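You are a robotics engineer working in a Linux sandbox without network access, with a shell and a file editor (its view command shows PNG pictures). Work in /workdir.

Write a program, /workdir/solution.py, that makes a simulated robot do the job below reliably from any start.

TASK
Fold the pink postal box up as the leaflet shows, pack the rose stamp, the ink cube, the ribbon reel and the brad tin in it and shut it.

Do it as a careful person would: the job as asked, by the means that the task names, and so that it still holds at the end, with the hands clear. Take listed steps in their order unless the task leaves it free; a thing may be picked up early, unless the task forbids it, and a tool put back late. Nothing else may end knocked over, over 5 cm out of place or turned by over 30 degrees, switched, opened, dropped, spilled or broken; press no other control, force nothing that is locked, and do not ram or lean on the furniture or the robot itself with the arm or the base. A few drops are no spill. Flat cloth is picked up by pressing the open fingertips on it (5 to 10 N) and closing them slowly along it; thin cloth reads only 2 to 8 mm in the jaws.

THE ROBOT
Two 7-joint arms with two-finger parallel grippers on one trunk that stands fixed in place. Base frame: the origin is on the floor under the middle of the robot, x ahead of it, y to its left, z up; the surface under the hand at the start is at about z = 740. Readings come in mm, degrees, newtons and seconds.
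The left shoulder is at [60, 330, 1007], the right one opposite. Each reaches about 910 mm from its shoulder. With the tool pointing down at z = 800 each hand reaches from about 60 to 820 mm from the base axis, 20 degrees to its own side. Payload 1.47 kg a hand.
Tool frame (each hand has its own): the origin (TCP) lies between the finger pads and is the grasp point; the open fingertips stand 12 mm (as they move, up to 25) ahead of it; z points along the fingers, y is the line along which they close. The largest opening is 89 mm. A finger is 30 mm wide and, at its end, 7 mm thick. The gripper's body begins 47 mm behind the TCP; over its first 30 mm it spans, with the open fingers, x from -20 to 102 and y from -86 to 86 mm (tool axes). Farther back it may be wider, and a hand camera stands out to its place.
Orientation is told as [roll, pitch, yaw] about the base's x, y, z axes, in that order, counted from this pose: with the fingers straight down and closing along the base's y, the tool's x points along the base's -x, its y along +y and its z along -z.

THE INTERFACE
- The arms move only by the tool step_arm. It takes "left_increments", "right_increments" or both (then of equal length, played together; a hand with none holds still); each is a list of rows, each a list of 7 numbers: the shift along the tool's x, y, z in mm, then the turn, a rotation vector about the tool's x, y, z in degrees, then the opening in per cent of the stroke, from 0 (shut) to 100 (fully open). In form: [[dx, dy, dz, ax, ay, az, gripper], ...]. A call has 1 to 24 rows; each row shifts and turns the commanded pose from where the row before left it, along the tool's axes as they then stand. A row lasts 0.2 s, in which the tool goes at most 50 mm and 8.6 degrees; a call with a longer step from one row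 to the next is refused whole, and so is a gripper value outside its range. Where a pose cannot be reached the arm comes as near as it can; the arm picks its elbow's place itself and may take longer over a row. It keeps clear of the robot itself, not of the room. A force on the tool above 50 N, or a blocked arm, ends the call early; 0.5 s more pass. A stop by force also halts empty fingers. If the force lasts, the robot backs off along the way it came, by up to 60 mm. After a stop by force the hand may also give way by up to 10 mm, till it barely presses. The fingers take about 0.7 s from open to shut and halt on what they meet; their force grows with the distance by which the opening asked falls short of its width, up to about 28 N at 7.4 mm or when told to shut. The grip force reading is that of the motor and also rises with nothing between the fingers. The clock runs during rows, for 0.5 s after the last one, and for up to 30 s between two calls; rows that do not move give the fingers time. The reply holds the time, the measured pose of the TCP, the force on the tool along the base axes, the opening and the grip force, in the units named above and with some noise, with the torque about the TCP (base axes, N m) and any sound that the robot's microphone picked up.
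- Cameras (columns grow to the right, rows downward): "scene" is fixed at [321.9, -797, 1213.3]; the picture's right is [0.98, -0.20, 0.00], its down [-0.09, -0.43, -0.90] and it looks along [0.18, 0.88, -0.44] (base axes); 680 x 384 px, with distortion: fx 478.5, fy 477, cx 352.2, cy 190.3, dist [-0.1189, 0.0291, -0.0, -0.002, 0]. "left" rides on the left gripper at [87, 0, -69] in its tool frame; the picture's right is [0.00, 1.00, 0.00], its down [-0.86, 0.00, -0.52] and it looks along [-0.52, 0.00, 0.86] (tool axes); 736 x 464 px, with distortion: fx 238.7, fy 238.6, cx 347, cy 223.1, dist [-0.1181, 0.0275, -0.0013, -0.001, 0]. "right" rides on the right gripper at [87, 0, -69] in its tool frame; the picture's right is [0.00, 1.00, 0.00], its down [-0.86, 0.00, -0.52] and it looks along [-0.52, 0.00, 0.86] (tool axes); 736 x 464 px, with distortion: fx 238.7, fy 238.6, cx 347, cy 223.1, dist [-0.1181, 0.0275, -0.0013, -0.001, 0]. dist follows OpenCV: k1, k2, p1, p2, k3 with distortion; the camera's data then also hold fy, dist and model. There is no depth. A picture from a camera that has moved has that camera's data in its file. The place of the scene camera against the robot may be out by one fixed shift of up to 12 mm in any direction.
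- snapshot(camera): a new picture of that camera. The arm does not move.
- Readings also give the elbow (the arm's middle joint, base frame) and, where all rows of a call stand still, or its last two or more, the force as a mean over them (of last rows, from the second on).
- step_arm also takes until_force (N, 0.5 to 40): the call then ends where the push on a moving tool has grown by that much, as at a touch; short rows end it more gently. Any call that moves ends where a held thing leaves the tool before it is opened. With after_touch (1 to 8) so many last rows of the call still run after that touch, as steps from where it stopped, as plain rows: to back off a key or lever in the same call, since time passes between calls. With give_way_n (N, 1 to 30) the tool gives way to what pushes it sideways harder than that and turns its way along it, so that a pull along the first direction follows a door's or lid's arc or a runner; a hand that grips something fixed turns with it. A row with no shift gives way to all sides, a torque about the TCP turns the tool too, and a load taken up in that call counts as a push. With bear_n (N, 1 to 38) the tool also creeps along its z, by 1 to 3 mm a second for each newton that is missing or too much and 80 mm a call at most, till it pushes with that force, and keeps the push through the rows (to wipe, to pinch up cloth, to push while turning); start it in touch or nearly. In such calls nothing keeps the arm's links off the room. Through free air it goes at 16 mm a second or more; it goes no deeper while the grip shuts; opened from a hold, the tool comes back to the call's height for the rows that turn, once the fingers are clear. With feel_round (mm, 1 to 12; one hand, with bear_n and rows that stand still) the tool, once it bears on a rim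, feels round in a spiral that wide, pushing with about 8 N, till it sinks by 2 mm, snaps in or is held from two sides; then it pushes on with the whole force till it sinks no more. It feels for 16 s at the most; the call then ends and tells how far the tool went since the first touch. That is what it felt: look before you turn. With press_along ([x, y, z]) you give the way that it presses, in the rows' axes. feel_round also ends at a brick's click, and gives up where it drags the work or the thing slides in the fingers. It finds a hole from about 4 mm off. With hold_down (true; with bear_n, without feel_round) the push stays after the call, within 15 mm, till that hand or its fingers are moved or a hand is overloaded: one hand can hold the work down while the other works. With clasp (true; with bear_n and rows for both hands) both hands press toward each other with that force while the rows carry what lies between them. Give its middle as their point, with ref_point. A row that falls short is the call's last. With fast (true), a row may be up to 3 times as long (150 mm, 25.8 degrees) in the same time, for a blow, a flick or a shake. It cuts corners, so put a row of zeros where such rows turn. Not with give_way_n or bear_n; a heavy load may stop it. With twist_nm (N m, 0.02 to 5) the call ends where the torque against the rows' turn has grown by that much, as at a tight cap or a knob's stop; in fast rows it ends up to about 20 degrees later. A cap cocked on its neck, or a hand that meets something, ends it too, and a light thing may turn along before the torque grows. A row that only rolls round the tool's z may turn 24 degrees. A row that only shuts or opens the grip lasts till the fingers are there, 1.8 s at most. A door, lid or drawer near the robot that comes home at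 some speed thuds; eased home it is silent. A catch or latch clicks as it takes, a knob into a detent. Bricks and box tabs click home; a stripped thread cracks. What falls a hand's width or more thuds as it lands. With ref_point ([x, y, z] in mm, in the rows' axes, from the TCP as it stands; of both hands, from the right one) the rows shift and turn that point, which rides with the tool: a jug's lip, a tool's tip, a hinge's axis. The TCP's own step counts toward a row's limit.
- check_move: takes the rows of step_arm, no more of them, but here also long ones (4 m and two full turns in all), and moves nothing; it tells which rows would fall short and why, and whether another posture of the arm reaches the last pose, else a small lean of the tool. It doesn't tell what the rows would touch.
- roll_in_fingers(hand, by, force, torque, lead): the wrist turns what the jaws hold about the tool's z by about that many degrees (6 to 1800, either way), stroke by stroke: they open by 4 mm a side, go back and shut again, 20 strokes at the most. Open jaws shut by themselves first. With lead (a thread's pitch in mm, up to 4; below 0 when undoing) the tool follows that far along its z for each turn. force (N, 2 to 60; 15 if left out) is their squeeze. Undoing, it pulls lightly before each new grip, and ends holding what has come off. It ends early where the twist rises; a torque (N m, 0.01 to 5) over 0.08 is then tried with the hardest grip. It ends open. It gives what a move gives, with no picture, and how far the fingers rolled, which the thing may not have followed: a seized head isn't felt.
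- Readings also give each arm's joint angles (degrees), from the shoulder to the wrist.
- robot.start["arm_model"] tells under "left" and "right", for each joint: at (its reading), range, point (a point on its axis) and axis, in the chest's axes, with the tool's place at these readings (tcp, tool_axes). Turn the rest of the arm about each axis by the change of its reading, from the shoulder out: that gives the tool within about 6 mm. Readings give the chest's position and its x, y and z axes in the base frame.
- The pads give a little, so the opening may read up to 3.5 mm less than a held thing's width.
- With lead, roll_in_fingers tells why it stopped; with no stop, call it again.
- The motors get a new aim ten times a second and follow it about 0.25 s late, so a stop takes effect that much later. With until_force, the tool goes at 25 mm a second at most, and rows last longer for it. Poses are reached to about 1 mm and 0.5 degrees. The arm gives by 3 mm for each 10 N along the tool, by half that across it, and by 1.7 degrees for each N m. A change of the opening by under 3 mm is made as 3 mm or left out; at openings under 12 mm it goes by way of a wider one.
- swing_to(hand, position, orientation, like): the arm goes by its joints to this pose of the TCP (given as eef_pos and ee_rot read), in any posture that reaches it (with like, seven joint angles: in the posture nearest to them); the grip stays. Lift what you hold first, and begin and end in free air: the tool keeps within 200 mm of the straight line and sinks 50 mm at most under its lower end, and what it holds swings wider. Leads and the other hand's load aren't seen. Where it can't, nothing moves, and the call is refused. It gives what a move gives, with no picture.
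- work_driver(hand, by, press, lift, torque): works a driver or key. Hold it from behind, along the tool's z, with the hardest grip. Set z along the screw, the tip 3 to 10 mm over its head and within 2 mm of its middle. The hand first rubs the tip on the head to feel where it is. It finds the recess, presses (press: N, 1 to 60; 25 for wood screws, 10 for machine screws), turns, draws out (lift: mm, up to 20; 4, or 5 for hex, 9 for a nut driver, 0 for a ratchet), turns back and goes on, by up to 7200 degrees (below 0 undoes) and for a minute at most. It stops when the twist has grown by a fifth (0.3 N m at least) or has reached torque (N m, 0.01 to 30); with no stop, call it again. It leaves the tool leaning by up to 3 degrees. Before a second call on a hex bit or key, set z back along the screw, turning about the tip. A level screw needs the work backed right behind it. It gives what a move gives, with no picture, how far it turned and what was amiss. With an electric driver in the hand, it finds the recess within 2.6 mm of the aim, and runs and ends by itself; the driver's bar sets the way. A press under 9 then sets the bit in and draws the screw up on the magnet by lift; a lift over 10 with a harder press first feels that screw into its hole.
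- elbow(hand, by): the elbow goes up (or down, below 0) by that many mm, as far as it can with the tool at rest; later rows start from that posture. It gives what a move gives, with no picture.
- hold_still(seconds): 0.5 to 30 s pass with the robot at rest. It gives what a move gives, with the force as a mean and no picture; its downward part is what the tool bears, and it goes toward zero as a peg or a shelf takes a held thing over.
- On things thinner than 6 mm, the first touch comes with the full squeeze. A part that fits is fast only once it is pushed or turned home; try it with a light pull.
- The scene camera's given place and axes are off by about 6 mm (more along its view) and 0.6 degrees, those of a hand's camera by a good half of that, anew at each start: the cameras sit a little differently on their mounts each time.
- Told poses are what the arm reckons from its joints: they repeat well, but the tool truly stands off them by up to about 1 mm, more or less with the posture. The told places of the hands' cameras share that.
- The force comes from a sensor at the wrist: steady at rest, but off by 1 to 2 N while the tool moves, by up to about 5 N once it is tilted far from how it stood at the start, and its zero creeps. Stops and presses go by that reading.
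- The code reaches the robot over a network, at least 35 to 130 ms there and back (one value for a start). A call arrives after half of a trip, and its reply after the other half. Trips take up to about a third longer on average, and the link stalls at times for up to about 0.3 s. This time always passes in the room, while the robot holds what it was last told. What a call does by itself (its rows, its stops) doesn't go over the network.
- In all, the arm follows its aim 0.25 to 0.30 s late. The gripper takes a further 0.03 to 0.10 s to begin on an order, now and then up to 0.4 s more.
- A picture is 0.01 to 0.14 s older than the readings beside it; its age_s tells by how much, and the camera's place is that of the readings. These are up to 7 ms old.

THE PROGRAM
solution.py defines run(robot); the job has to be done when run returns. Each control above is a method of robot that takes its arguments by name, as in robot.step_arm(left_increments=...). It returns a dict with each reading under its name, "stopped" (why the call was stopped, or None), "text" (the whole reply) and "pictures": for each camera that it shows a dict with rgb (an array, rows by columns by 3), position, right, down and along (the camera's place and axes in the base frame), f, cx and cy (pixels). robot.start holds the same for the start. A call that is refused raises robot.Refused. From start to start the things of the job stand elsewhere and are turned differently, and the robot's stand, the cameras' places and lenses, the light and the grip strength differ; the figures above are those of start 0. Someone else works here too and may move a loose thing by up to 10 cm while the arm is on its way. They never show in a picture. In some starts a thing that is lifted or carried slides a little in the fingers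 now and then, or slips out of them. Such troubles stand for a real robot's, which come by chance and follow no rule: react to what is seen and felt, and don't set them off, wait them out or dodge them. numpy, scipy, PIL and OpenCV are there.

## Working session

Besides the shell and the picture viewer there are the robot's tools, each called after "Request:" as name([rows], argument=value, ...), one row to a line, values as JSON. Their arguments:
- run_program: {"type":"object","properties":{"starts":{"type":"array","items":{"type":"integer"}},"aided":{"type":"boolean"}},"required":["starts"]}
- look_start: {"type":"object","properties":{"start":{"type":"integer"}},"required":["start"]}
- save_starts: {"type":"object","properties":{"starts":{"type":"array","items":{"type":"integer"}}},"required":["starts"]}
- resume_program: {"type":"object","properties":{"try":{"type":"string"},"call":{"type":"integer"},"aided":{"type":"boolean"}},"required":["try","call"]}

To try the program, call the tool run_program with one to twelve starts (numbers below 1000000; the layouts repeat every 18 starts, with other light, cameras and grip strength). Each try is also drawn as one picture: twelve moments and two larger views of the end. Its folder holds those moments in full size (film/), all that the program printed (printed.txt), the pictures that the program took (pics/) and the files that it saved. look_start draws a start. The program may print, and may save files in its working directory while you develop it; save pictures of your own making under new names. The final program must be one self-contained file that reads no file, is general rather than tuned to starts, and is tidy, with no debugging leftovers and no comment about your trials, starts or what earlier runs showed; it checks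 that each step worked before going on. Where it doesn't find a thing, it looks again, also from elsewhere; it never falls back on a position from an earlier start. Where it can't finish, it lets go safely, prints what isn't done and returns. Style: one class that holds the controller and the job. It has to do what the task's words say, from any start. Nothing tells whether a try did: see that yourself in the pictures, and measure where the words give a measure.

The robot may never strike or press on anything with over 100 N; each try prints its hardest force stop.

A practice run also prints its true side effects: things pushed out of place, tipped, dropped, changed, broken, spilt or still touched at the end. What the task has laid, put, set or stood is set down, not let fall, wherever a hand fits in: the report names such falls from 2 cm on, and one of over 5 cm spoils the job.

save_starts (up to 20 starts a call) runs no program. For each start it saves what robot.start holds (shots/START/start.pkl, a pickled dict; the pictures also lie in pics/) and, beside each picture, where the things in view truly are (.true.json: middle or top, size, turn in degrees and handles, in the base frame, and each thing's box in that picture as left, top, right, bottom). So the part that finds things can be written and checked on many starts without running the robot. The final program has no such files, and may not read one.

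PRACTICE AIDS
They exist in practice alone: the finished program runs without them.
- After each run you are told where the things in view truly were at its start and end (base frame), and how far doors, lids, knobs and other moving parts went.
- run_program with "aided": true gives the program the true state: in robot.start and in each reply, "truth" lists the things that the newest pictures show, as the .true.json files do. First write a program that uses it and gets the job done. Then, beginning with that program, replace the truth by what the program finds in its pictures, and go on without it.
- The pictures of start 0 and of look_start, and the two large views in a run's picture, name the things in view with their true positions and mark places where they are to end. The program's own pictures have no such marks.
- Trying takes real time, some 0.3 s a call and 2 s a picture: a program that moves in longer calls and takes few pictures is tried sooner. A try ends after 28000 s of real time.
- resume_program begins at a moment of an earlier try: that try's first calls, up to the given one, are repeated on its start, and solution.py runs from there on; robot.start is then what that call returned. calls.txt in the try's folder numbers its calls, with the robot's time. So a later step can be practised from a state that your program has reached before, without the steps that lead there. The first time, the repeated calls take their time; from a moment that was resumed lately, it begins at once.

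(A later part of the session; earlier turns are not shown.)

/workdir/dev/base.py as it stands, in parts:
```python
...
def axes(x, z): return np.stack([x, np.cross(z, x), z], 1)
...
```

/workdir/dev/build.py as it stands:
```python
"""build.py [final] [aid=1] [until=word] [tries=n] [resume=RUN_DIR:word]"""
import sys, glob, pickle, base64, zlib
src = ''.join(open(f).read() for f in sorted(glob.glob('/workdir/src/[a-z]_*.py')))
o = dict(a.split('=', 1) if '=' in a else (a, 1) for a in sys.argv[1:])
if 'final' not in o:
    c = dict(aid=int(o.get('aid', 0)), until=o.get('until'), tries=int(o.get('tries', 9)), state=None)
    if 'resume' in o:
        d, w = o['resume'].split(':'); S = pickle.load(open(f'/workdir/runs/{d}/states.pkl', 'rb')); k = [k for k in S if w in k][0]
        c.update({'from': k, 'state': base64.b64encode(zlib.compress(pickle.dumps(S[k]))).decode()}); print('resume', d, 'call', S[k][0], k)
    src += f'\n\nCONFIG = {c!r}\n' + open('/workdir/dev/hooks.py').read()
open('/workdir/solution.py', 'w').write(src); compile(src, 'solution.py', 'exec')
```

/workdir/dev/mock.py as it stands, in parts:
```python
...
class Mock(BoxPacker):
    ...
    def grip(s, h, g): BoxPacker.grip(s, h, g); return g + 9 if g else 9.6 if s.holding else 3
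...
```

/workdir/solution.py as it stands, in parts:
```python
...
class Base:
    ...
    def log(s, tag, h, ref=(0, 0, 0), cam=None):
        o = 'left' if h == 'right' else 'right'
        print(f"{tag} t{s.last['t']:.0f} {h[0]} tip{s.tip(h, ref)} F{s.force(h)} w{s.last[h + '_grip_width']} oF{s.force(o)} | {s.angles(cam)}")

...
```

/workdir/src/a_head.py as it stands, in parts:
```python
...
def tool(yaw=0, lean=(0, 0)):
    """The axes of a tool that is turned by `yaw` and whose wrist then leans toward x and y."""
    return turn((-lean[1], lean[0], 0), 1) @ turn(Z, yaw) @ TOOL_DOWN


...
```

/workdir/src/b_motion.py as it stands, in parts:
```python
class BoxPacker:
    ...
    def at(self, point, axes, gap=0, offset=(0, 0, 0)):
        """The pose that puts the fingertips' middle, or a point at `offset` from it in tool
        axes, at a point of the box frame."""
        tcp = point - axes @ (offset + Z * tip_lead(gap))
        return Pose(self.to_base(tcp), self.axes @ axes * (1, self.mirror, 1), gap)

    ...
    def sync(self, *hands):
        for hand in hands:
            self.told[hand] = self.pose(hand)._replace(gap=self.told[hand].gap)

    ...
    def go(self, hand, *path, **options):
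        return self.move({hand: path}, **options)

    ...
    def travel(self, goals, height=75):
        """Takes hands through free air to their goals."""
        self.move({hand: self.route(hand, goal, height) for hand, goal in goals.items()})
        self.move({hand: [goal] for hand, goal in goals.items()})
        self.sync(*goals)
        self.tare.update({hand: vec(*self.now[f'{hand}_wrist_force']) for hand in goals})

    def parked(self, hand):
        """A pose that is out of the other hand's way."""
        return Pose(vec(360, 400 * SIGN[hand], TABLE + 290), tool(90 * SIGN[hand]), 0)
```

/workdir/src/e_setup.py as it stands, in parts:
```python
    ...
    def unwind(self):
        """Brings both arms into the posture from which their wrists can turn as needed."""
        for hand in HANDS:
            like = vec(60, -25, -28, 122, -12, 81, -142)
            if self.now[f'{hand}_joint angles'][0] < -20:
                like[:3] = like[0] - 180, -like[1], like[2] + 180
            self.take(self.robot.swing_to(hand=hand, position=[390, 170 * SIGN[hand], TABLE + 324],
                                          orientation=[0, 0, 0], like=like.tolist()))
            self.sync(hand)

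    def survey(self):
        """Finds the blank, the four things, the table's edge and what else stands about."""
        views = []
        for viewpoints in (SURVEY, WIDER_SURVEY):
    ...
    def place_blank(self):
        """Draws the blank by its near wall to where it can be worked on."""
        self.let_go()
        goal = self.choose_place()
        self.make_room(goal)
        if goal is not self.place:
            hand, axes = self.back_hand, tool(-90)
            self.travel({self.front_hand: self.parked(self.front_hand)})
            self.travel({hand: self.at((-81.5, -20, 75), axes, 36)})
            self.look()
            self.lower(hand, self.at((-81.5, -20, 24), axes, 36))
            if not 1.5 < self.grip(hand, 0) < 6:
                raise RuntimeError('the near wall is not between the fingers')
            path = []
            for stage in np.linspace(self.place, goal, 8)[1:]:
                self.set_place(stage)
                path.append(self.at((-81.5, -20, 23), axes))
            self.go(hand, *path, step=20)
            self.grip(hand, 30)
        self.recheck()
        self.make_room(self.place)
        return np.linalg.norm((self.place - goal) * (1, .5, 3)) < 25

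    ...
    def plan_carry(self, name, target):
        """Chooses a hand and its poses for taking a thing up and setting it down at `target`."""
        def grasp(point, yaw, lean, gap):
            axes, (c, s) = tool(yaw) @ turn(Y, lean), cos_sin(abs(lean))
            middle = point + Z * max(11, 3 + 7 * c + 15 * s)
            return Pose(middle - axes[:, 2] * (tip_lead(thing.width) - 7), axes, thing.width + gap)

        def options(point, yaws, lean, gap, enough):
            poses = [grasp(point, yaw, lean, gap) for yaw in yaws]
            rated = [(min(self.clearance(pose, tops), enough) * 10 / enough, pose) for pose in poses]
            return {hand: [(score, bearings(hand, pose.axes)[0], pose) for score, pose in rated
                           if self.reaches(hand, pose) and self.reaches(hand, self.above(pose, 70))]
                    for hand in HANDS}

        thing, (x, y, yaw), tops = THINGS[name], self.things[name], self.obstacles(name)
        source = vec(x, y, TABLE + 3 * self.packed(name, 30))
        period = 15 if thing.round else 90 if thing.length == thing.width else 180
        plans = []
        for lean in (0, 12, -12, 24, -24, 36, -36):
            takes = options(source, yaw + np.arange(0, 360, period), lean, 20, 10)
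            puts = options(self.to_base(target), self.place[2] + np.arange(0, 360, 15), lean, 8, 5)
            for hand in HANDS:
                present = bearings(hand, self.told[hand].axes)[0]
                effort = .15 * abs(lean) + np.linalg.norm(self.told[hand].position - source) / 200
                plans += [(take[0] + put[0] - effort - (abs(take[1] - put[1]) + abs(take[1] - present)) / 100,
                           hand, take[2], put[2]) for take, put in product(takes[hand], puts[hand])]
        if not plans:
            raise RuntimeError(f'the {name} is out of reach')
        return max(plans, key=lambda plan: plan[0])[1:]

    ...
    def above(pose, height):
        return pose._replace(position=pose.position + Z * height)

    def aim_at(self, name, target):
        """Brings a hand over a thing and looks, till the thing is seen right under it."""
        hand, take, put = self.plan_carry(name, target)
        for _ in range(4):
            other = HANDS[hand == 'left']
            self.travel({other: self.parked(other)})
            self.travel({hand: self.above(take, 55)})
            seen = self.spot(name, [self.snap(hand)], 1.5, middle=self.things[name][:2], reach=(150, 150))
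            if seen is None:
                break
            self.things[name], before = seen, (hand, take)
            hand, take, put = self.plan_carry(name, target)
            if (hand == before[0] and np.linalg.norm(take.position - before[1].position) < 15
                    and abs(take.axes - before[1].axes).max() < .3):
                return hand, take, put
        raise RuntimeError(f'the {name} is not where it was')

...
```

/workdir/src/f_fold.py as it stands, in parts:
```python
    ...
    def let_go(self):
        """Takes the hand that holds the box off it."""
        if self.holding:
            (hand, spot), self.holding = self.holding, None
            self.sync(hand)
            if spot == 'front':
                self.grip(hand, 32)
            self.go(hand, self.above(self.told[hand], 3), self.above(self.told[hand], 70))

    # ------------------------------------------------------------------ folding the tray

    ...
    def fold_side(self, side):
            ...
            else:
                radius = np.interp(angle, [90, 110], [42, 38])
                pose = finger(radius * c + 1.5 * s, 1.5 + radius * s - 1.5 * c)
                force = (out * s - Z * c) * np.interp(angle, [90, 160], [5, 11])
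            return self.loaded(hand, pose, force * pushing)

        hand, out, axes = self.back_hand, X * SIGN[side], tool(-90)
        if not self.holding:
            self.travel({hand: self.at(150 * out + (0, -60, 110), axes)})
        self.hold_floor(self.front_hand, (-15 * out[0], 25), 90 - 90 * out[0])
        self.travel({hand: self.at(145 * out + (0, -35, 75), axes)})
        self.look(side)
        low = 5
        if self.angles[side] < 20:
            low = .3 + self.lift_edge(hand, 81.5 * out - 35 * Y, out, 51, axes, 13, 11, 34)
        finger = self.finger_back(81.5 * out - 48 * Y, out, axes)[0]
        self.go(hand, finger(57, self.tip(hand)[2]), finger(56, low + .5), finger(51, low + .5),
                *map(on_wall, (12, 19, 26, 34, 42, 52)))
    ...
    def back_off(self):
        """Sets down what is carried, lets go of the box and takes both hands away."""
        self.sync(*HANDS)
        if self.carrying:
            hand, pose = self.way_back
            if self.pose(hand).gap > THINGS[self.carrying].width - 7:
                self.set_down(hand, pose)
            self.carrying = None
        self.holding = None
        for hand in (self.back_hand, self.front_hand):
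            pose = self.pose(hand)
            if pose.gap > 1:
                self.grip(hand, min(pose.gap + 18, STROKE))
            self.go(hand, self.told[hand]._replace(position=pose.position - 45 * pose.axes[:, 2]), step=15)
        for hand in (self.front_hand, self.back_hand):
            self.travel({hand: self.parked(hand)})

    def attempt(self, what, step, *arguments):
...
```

```bash
cd /workdir; python3 - <<'EOF'
def sub(f,a,b):
    s=open(f).read(); assert a in s,(f,a); open(f,'w').write(s.replace(a,b))
sub('src/b_motion.py','''    def parked(self, hand):
        """A pose that is out of the other hand's way."""
        return Pose(vec(360, 400 * SIGN[hand], TABLE + 290), tool(90 * SIGN[hand]), 0)
''','''    def park(self, hand):
        """Takes a hand out of the other one's way."""
        pose = Pose(vec(380, 400 * SIGN[hand], TABLE + 290), tool(180), 0)
        if np.linalg.norm(self.told[hand].position - pose.position) > 10:
            self.travel({hand: pose})

    def withdraw(self, hand, distance):
        """Draws a hand back along its fingers."""
        self.sync(hand)
        pose = self.told[hand]
        self.go(hand, *(pose._replace(position=pose.position - far * pose.axes[:, 2])
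                        for far in (3, 12, distance)), step=30)
''')
sub('src/e_setup.py',"self.travel({self.front_hand: self.parked(self.front_hand)})","self.park(self.front_hand)")
sub('src/e_setup.py',"""            other = HANDS[hand == 'left']
            self.travel({other: self.parked(other)})
""","""            self.park(HANDS[hand == 'left'])
""")
sub('src/f_fold.py',"""            self.sync(hand)
            if spot == 'front':
                self.grip(hand, 32)
            self.go(hand, self.above(self.told[hand], 3), self.above(self.told[hand], 70))
""","""            if spot == 'front':
                self.sync(hand)
                self.grip(hand, 32)
            self.withdraw(hand, 100)
""")
sub('src/f_fold.py',"            self.travel({hand: self.at(150 * out + (0, -60, 110), axes)})\n","            self.park(hand)\n")
sub('src/f_fold.py',"""            pose = self.pose(hand)
            if pose.gap > 1:
                self.grip(hand, min(pose.gap + 18, STROKE))
            self.go(hand, self.told[hand]._replace(position=pose.position - 45 * pose.axes[:, 2]), step=15)
        for hand in (self.front_hand, self.back_hand):
            self.travel({hand: self.parked(hand)})
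""","""            if self.pose(hand).gap > 1:
                self.grip(hand, min(self.pose(hand).gap + 18, STROKE))
            self.withdraw(hand, 45)
        self.park(self.front_hand)
        self.park(self.back_hand)
""")
EOF
python3 dev/mock.py 20 21 27 28 31 34
```

```text
   place [512.59  88.13 -48.97] -> [445.  20.   0.] edge 352.0
fold the far front ear                 True  24s cpu  0.1 hands 52 table 11 strain [471. 173.] clutter 50
fold the near wing                     True  29s cpu  0.2 hands 99 table 77 strain [385. 215.] clutter 50
   carry rose stamp [667. -81. 162.] -> [411.7 -15. ] right [-198.   -0.   -0.] -135.0 clear 20 6
   carry ink cube [739. -27.  72.] -> [479.4 -17.3] right [-108.     -7.42  -22.83] -90.0 clear 17 5
   carry ribbon reel [ 676. -294.    0.] -> [410.6  49.3] right [-75.     6.21 -23.18] -60.0 clear 50 4
   carry brad tin [748. -93.   0.] -> [477.2  48. ] right [-135.     -8.49   -8.49] -135.0 clear 26 5
The box is folded, packed and shut.
20 256 calls 426 s
   place [470.29 -68.69   4.46] -> [415. -40.   4.] edge 252.0
   carry ribbon reel [643. -87.   0.] -> [636. 124.] left [135.    -8.49   8.49] 139.0 clear 10 8
draw the blank within reach            True  35s cpu  1.0 hands 50 table 13 strain [591.  71.] clutter 9
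fold the far front ear                 True  24s cpu  0.1 hands 50 table 11 strain [446. 180.] clutter 50
fold the near wing                     True  29s cpu  0.2 hands 99 table 77 strain [343. 214.] clutter 50
   carry rose stamp [643.  54.  18.] -> [379.34  -7.41] left [18. -0. -0.] 94.0 clear 5 6
   carry ink cube [ 655. -150.   81.] -> [446.71  -0.39] right [-189.   -0.   -0.] -131.0 clear 16 5
   carry ribbon reel [636.   124.     4.46] -> [382.73 -71.63] left [109.46  -8.    22.63] 64.0 clear 12 4
   carry brad tin [ 643. -270.    0.] -> [449.07 -65.69] right [-210.    -10.39    6.  ] -221.0 clear 13 5
The box is folded, packed and shut.
21 269 calls 447 s
   place [ 534.98 -225.17  -17.69] -> [445.  20.   0.] edge 352.0
   carry rose stamp [496.  15. 171.] -> [588. 220.] left [171.  -0.  -0.] 177.0 clear 21 50
fold the far front ear                 True  24s cpu  0.1 hands 52 table 11 strain [471. 173.] clutter 50
fold the near wing                     True  29s cpu  0.2 hands 99 table 77 strain [385. 215.] clutter 50
   carry rose stamp [588.   220.   177.31] -> [411.7 -15. ] left [177.31  -0.    -0.  ] 225.0 clear 47 6
   carry ink cube [700.  30.  27.] -> [479.4 -17.3] left [207.   -10.69  -5.45] 270.0 clear 16 5
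   carry ribbon reel [712. -57.   0.] -> [410.6  49.3] right [-180.  -24.    0.] -60.0 clear 48 4
   carry brad tin [ 766. -321.    0.] -> [477.2  48. ] right [-135.     -8.49   -8.49] -135.0 clear 41 5
pack the brad tin                      True  18s cpu  0.8 hands 99 table 59 strain [646.  78.] clutter 15
The box is folded, packed and shut.
27 266 calls 442 s
   place [385.7   -7.62 -18.27] -> [415.  20.   0.] edge 252.0
fold the far front ear                 True  24s cpu  0.1 hands 52 table 11 strain [444. 172.] clutter 50
fold the near wing                     True  29s cpu  0.2 hands 99 table 77 strain [361. 218.] clutter 50
   carry rose stamp [631.  84. 171.] -> [381.7 -15. ] left [171.  -0.  -0.] 225.0 clear 12 6
   carry ink cube [619.   9.   9.] -> [449.4 -17.3] left [279.  -0.  -0.] 270.0 clear 18 5
   carry ribbon reel [622. -51.   0.] -> [380.6  49.3] right [-180.  -24.    0.] -60.0 clear 40 4
   carry brad tin [ 607. -282.    0.] -> [447.2  48. ] right [-135.     -8.49   -8.49] -135.0 clear 43 5
The box is folded, packed and shut.
28 254 calls 423 s
   place [378.37  17.43 -15.45] -> [405.  40.  -4.] edge 204.0
   carry ribbon reel [ 499. -183.    0.] -> [ 564. -188.] right [-105.   -0.   -0.] -105.0 clear 50 39
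fold the far front ear                 True  24s cpu  0.1 hands 52 table 11 strain [437. 180.] clutter 50
fold the near wing                     True  29s cpu  0.2 hands 99 table 77 strain [335. 215.] clutter 50
   carry rose stamp [568. 216. 135.] -> [369.34   7.41] left [135.  -0.  -0.] 86.0 clear 42 6
   carry ink cube [574. -81.  36.] -> [436.71   0.39] left [126.  -0.  -0.] 131.0 clear 24 5
   carry ribbon reel [ 564.   -188.     -0.45] -> [372.73  71.63] right [-105.45   -6.39  -23.13] -64.0 clear 13 4
   carry brad tin [ 517. -306.    0.] -> [439.07  65.69] right [-135.     -8.49   -8.49] -139.0 clear 27 5
The box is folded, packed and shut.
31 267 calls 435 s
   place [ 466.49 -191.66   23.42] -> [425.  20.   0.] edge 256.0
   carry brad tin [ 652. -285.    0.] -> [636.  64.] right [-60.  -0.  -0.] -67.0 clear 16 13
fold the far front ear                 True  24s cpu  0.1 hands 52 table 11 strain [453. 172.] clutter 50
fold the near wing                     True  29s cpu  0.2 hands 99 table 77 strain [369. 217.] clutter 50
   carry rose stamp [655. 135.  90.] -> [391.7 -15. ] left [90. -0. -0.] 90.0 clear 35 6
   carry ink cube [640. -12.  63.] -> [459.4 -17.3] left [63. -0. -0.] 135.0 clear 22 5
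   carry ribbon reel [634. -81.   0.] -> [390.6  49.3] right [-180.  -24.    0.] -60.0 clear 29 4
   carry brad tin [636.    64.    -6.58] -> [457.2  48. ] right [-126.58   -7.15   -9.64] -135.0 clear 27 5
The box is folded, packed and shut.
34 265 calls 438 s
```

```bash
cd /workdir; sed -i 's/lean, 8, 5)/lean, 8, 3.5)/' src/e_setup.py
python3 dev/build.py aid=1 tries=3
```

```text
(no output)
```

Request:
run_program(starts=[17,2,9], aided=true)

```text
start 17: the program ran to its end; ended at 97 s after 81 calls; force stops 0; side effects: kit box is still touched; picture: runs/061_start17/film.png
truly, at the start (base frame, mm): pink postal box middle [414.0, 24.0, 741.0], turned -171.0 degrees; rose stamp middle [601.0, -68.0, 750.0], turned 28.0 degrees; pink postal box inside top [415.0, 23.0, 743.0], turned -171.0 degrees; ink cube middle [623.0, 87.0, 750.0], turned 8.0 degrees; ribbon reel middle [641.0, -158.0, 750.0], turned 55.0 degrees; brad tin middle [613.0, -347.0, 750.0], turned 116.0 degrees; pink postal box lid flap middle [464.0, -278.0, 741.0], turned to 0.0 degrees (shut 90.0, open 0.0); pink postal box lid middle [448.0, -182.0, 741.0], turned to 0.0 degrees (shut 90.0, open 0.0); pink postal box right lid wing middle [353.0, -201.0, 741.0], turned to 0.0 degrees (shut 90.0, open 0.0); pink postal box front wall middle [397.0, 130.0, 741.0], turned to -0.0 degrees (shut 90.0, open 0.0); pink postal box wall top middle [393.0, 159.0, 741.0], turned to -0.0 degrees (shut 90.0, open 0.0); pink postal box inner wall middle [388.0, 187.0, 741.0], turned to -0.0 degrees (shut 90.0, open 0.0); pink postal box left lid wing middle [544.0, -170.0, 741.0], turned to 0.0 degrees (shut 90.0, open 0.0); pink postal box right front ear middle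 [292.0, 113.0, 741.0], turned to -0.0 degrees (shut 90.0, open 0.0); pink postal box back wall middle [432.0, -82.0, 741.0], turned to -0.0 degrees (shut 90.0, open 0.0); pink postal box left front ear middle [503.0, 148.0, 741.0], turned to -0.0 degrees (shut 90.0, open 0.0)
truly, at the end (base frame, mm): pink postal box middle [414.0, 24.0, 741.0], turned -171.0 degrees; rose stamp middle [601.0, -68.0, 750.0], turned 28.0 degrees; pink postal box inside top [415.0, 23.0, 743.0], turned -171.0 degrees; ink cube middle [623.0, 87.0, 750.0], turned 8.0 degrees; ribbon reel middle [641.0, -158.0, 750.0], turned 55.0 degrees; brad tin middle [613.0, -347.0, 750.0], turned 116.0 degrees; pink postal box front wall middle [397.0, 130.0, 741.0], turned to 0.0 degrees (shut 90.0, open 0.0); pink postal box wall top middle [392.0, 159.0, 742.0], turned to -0.0 degrees (shut 90.0, open 0.0); pink postal box right side middle [309.0, 7.0, 741.0], turned to 0.0 degrees (shut 90.0, open 0.0); pink postal box left side middle [520.0, 41.0, 741.0], turned to 0.0 degrees (shut 90.0, open 0.0); pink postal box right back ear middle [326.0, -98.0, 742.0], turned to 0.1 degrees (shut 90.0, open 0.0); pink postal box left front ear middle [503.0, 147.0, 742.0], turned to 0.0 degrees (shut 90.0, open 0.0); pink postal box inner wall middle [388.0, 187.0, 742.0], turned to -0.0 degrees (shut 90.0, open 0.0); pink postal box right front ear middle [291.0, 113.0, 742.0], turned to 0.1 degrees (shut 90.0, open 0.0); pink postal box back wall middle [432.0, -82.0, 741.0], turned to 0.0 degrees (shut 90.0, open 0.0); pink postal box left back ear middle [537.0, -64.0, 742.0], turned to 0.0 degrees (shut 90.0, open 0.0)
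truly, parts that move: pink postal box lid flap turns from 90 (shut) to 0 (open) degrees: 0 at the start, 0 to 0 on the way, 0 at the end; pink postal box lid turns from 90 (shut) to 0 (open) degrees: 0 at the start, 0 to 0 on the way, 0 at the end; pink postal box right lid wing turns from 90 (shut) to 0 (open) degrees: 0 at the start, 0 to 0 on the way, 0 at the end; pink postal box front wall turns from 90 (shut) to 0 (open) degrees: -0 at the start, -0 to -0 on the way, 0 at the end; pink postal box wall top turns from 90 (shut) to 0 (open) degrees: -0 at the start, -0 to -0 on the way, -0 at the end; pink postal box inner wall turns from 90 (shut) to 0 (open) degrees: -0 at the start, -0 to -0 on the way, -0 at the end; pink postal box left lid wing turns from 90 (shut) to 0 (open) degrees: 0 at the start, 0 to 0 on the way, 0 at the end; pink postal box right front ear turns from 90 (shut) to 0 (open) degrees: -0 at the start, -0 to 0.1 on the way, 0.1 at the end
fold the near side wall [18-81] ['no', 'no', 'no']
end 81 calls 97 s

start 2: the program ran to its end; ended at 44 s after 35 calls; force stops 0; side effects: kit box is still touched; picture: runs/061_start2/film.png
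truly, at the start (base frame, mm): pink postal box middle [513.0, 88.0, 741.0], turned 131.0 degrees; rose stamp middle [665.0, -80.0, 750.0], turned -15.0 degrees; pink postal box inside top [511.0, 87.0, 743.0], turned 131.0 degrees; ink cube middle [741.0, -27.0, 750.0], turned 69.0 degrees; ribbon reel middle [673.0, -290.0, 750.0], turned 68.0 degrees; brad tin middle [750.0, -93.0, 750.0], turned -173.0 degrees; pink postal box left lid wing middle [416.0, -124.0, 741.0], turned to 0.0 degrees (shut 90.0, open 0.0); pink postal box right side middle [442.0, 169.0, 741.0], turned to 0.0 degrees (shut 90.0, open 0.0); pink postal box left back ear middle [502.0, -62.0, 741.0], turned to 0.0 degrees (shut 90.0, open 0.0); pink postal box right back ear middle [362.0, 99.0, 741.0], turned to 0.0 degrees (shut 90.0, open 0.0); pink postal box lid flap middle [281.0, -113.0, 741.0], turned to -0.0 degrees (shut 90.0, open 0.0); pink postal box lid middle [355.0, -49.0, 741.0], turned to -0.0 degrees (shut 90.0, open 0.0); pink postal box right front ear middle [523.0, 240.0, 741.0], turned to -0.0 degrees (shut 90.0, open 0.0); pink postal box back wall middle [432.0, 18.0, 741.0], turned to -0.0 degrees (shut 90.0, open 0.0); pink postal box front wall middle [593.0, 159.0, 741.0], turned to -0.0 degrees (shut 90.0, open 0.0); pink postal box wall top middle [615.0, 178.0, 741.0], turned to 0.0 degrees (shut 90.0, open 0.0)
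truly, at the end (base frame, mm): pink postal box middle [513.0, 88.0, 741.0], turned 131.0 degrees; rose stamp middle [665.0, -80.0, 750.0], turned -15.0 degrees; pink postal box inside top [512.0, 87.0, 743.0], turned 131.0 degrees; ribbon reel middle [673.0, -290.0, 750.0], turned 68.0 degrees; pink postal box front wall middle [594.0, 159.0, 741.0], turned to 0.0 degrees (shut 90.0, open 0.0); pink postal box wall top middle [616.0, 178.0, 742.0], turned to -0.0 degrees (shut 90.0, open 0.0); pink postal box left side middle [583.0, 7.0, 741.0], turned to 0.0 degrees (shut 90.0, open 0.0); pink postal box left front ear middle [664.0, 78.0, 742.0], turned to 0.0 degrees (shut 90.0, open 0.0); pink postal box right back ear middle [362.0, 99.0, 741.0], turned to 0.0 degrees (shut 90.0, open 0.0); pink postal box inner wall middle [637.0, 196.0, 742.0], turned to -0.0 degrees (shut 90.0, open 0.0); pink postal box right side middle [442.0, 169.0, 741.0], turned to 0.0 degrees (shut 90.0, open 0.0); pink postal box right front ear middle [524.0, 240.0, 742.0], turned to 0.0 degrees (shut 90.0, open 0.0); pink postal box back wall middle [432.0, 18.0, 741.0], turned to 0.0 degrees (shut 90.0, open 0.0); pink postal box left back ear middle [503.0, -62.0, 741.0], turned to 0.0 degrees (shut 90.0, open 0.0); pink postal box right lid wing middle [289.0, 22.0, 742.0], turned to -0.0 degrees (shut 90.0, open 0.0); pink postal box lid middle [355.0, -49.0, 742.0], turned to -0.0 degrees (shut 90.0, open 0.0)
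truly, parts that move: pink postal box left lid wing turns from 90 (shut) to 0 (open) degrees: 0 at the start, 0 to 0 on the way, 0 at the end; pink postal box right side turns from 90 (shut) to 0 (open) degrees: 0 at the start, 0 to 0 on the way, 0 at the end; pink postal box left back ear turns from 90 (shut) to 0 (open) degrees: 0 at the start, 0 to 0 on the way, 0 at the end; pink postal box right back ear turns from 90 (shut) to 0 (open) degrees: 0 at the start, 0 to 0 on the way, 0 at the end; pink postal box lid flap turns from 90 (shut) to 0 (open) degrees: -0 at the start, -0 to -0 on the way, -0 at the end; pink postal box lid turns from 90 (shut) to 0 (open) degrees: -0 at the start, -0 to -0 on the way, -0 at the end; pink postal box right front ear turns from 90 (shut) to 0 (open) degrees: -0 at the start, -0 to -0 on the way, 0 at the end; pink postal box back wall turns from 90 (shut) to 0 (open) degrees: -0 at the start, -0 to -0 on the way, 0 at the end
fold the near side wall [18-34] ['!the right hand fell short of its aim']
Stopped: could not fold the near side wall: the right hand fell short of its aim. Not done: fold the near side wall, draw the blank within reach, fold the far side wall, fold the far back ear, fold the near back ear, fold the far front ear, fold the near front ear, roll the front wall in, fold the back wall, fold the far wing, fold the near wing, fold the flap, pack the rose stamp, pack the ink cube, pack the ribbon reel, pack the brad tin, shut the lid.
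The hands may not be clear: the right hand fell short of its aim.
end 35 calls 44 s

start 9: the program ran to its end; ended at 701 s after 431 calls; force stops 0; side effects: none; picture: runs/061_start9/film.png
truly, at the start (base frame, mm): pink postal box middle [536.0, -225.0, 741.0], turned 162.0 degrees; rose stamp middle [497.0, 16.0, 750.0], turned -9.0 degrees; pink postal box inside top [535.0, -227.0, 743.0], turned 162.0 degrees; ink cube middle [700.0, 32.0, 750.0], turned 23.0 degrees; ribbon reel middle [712.0, -56.0, 750.0], turned 144.0 degrees; brad tin middle [767.0, -320.0, 750.0], turned 82.0 degrees; pink postal box right back ear middle [401.0, -295.0, 741.0], turned to 0.0 degrees (shut 90.0, open 0.0); pink postal box right side middle [433.0, -193.0, 741.0], turned to -0.0 degrees (shut 90.0, open 0.0); pink postal box right front ear middle [466.0, -90.0, 741.0], turned to -0.0 degrees (shut 90.0, open 0.0); pink postal box back wall middle [503.0, -328.0, 741.0], turned to -0.0 degrees (shut 90.0, open 0.0); pink postal box right lid wing middle [379.0, -398.0, 741.0], turned to 0.0 degrees (shut 90.0, open 0.0); pink postal box lid middle [472.0, -425.0, 741.0], turned to -0.0 degrees (shut 90.0, open 0.0); pink postal box inner wall middle [586.0, -69.0, 741.0], turned to -0.0 degrees (shut 90.0, open 0.0); pink postal box front wall middle [568.0, -123.0, 741.0], turned to -0.0 degrees (shut 90.0, open 0.0); pink postal box wall top middle [577.0, -96.0, 741.0], turned to -0.0 degrees (shut 90.0, open 0.0); pink postal box left back ear middle [605.0, -360.0, 741.0], turned to 0.0 degrees (shut 90.0, open 0.0)
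truly, at the end (base frame, mm): pink postal box middle [614.0, 208.0, 770.0], turned -29.0 degrees; pink postal box inside top [615.0, 209.0, 771.0], turned -29.0 degrees; ink cube middle [636.0, -80.0, 750.0], turned 16.0 degrees; brad tin middle [767.0, -320.0, 750.0], turned 82.0 degrees; feed table middle [553.0, 381.0, 765.0], turned -89.0 degrees; pink postal box left side middle [542.0, 245.0, 801.0], turned to 86.2 degrees (shut 90.0, open 0.0); feed table middle [554.0, 510.0, 765.0], turned -90.0 degrees; pink postal box left back ear middle [606.0, 300.0, 809.0], turned to 88.0 degrees (shut 90.0, open 0.0); pink postal box left lid wing middle [632.0, 439.0, 775.0], turned to -0.1 degrees (shut 90.0, open 0.0); pink postal box left front ear middle [528.0, 162.0, 792.0], turned to 86.7 degrees (shut 90.0, open 0.0); pink postal box back wall middle [667.0, 301.0, 781.0], turned to -0.2 degrees (shut 90.0, open 0.0); bridge plate middle [654.0, 410.0, 755.0], turned -90.0 degrees; pink postal box inner wall middle [568.0, 119.0, 818.0], turned to 81.7 degrees (shut 90.0, open 0.0); pink postal box wall top middle [558.0, 104.0, 800.0], turned to 15.9 degrees (shut 90.0, open 0.0); pink postal box front wall middle [566.0, 121.0, 779.0], turned to 52.0 degrees (shut 90.0, open 0.0); pink postal box right back ear middle [700.0, 246.0, 801.0], turned to 89.6 degrees (shut 90.0, open 0.0)
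truly, parts that move: pink postal box right back ear turns from 90 (shut) to 0 (open) degrees: 0 at the start, -32.7 to 157.2 on the way, 89.6 at the end; pink postal box right side turns from 90 (shut) to 0 (open) degrees: -0 at the start, -0 to 148 on the way, 86.1 at the end; pink postal box right front ear turns from 90 (shut) to 0 (open) degrees: -0 at the start, -32.8 to 151.9 on the way, 86.7 at the end; pink postal box back wall turns from 90 (shut) to 0 (open) degrees: -0 at the start, -11.2 to 3.2 on the way, -0.2 at the end; pink postal box right lid wing turns from 90 (shut) to 0 (open) degrees: 0 at the start, 0 to 0.1 on the way, 0.1 at the end; pink postal box lid turns from 90 (shut) to 0 (open) degrees: -0 at the start, -0.3 to 3.2 on the way, 3.2 at the end; pink postal box inner wall turns from 90 (shut) to 0 (open) degrees: -0 at the start, -0 to 137.1 on the way, 81.7 at the end; pink postal box front wall turns from 90 (shut) to 0 (open) degrees: -0 at the start, -0.2 to 90.5 on the way, 52 at the end
draw the blank within reach [50-124] ['!the left hand fell short of its aim', 'ok']
fold the far front ear [176-246] ['!the left hand fell short of its aim', '!the left hand fell short of its aim', 'ok']
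roll the front wall in [255-424] ['!the right hand fell short of its aim']
Stopped: could not roll the front wall in: the ribbon reel is not where it was. Not done: roll the front wall in, fold the back wall, fold the far wing, fold the near wing, fold the flap, pack the rose stamp, pack the ink cube, pack the ribbon reel, pack the brad tin, shut the lid.
end 431 calls 701 s fw52 wt16 iw82 lid3 N86 Nbe90 Nfe87 F86 Fbe88 Ffe87
```

```bash
cd /workdir; ls; ls runs | tail -8; wc -l src/*.py dev/hooks.py
```

```text
dev
pics
runs
shots
solution.py
src
start0
060_start21
060_start27
060_start28
060_start31
060_start34
061_start17
061_start2
061_start9
  140 src/a_head.py
  241 src/b_motion.py
  260 src/c_vision.py
   74 src/d_table.py
  245 src/e_setup.py
  435 src/f_fold.py
   99 dev/hooks.py
 1494 total
```

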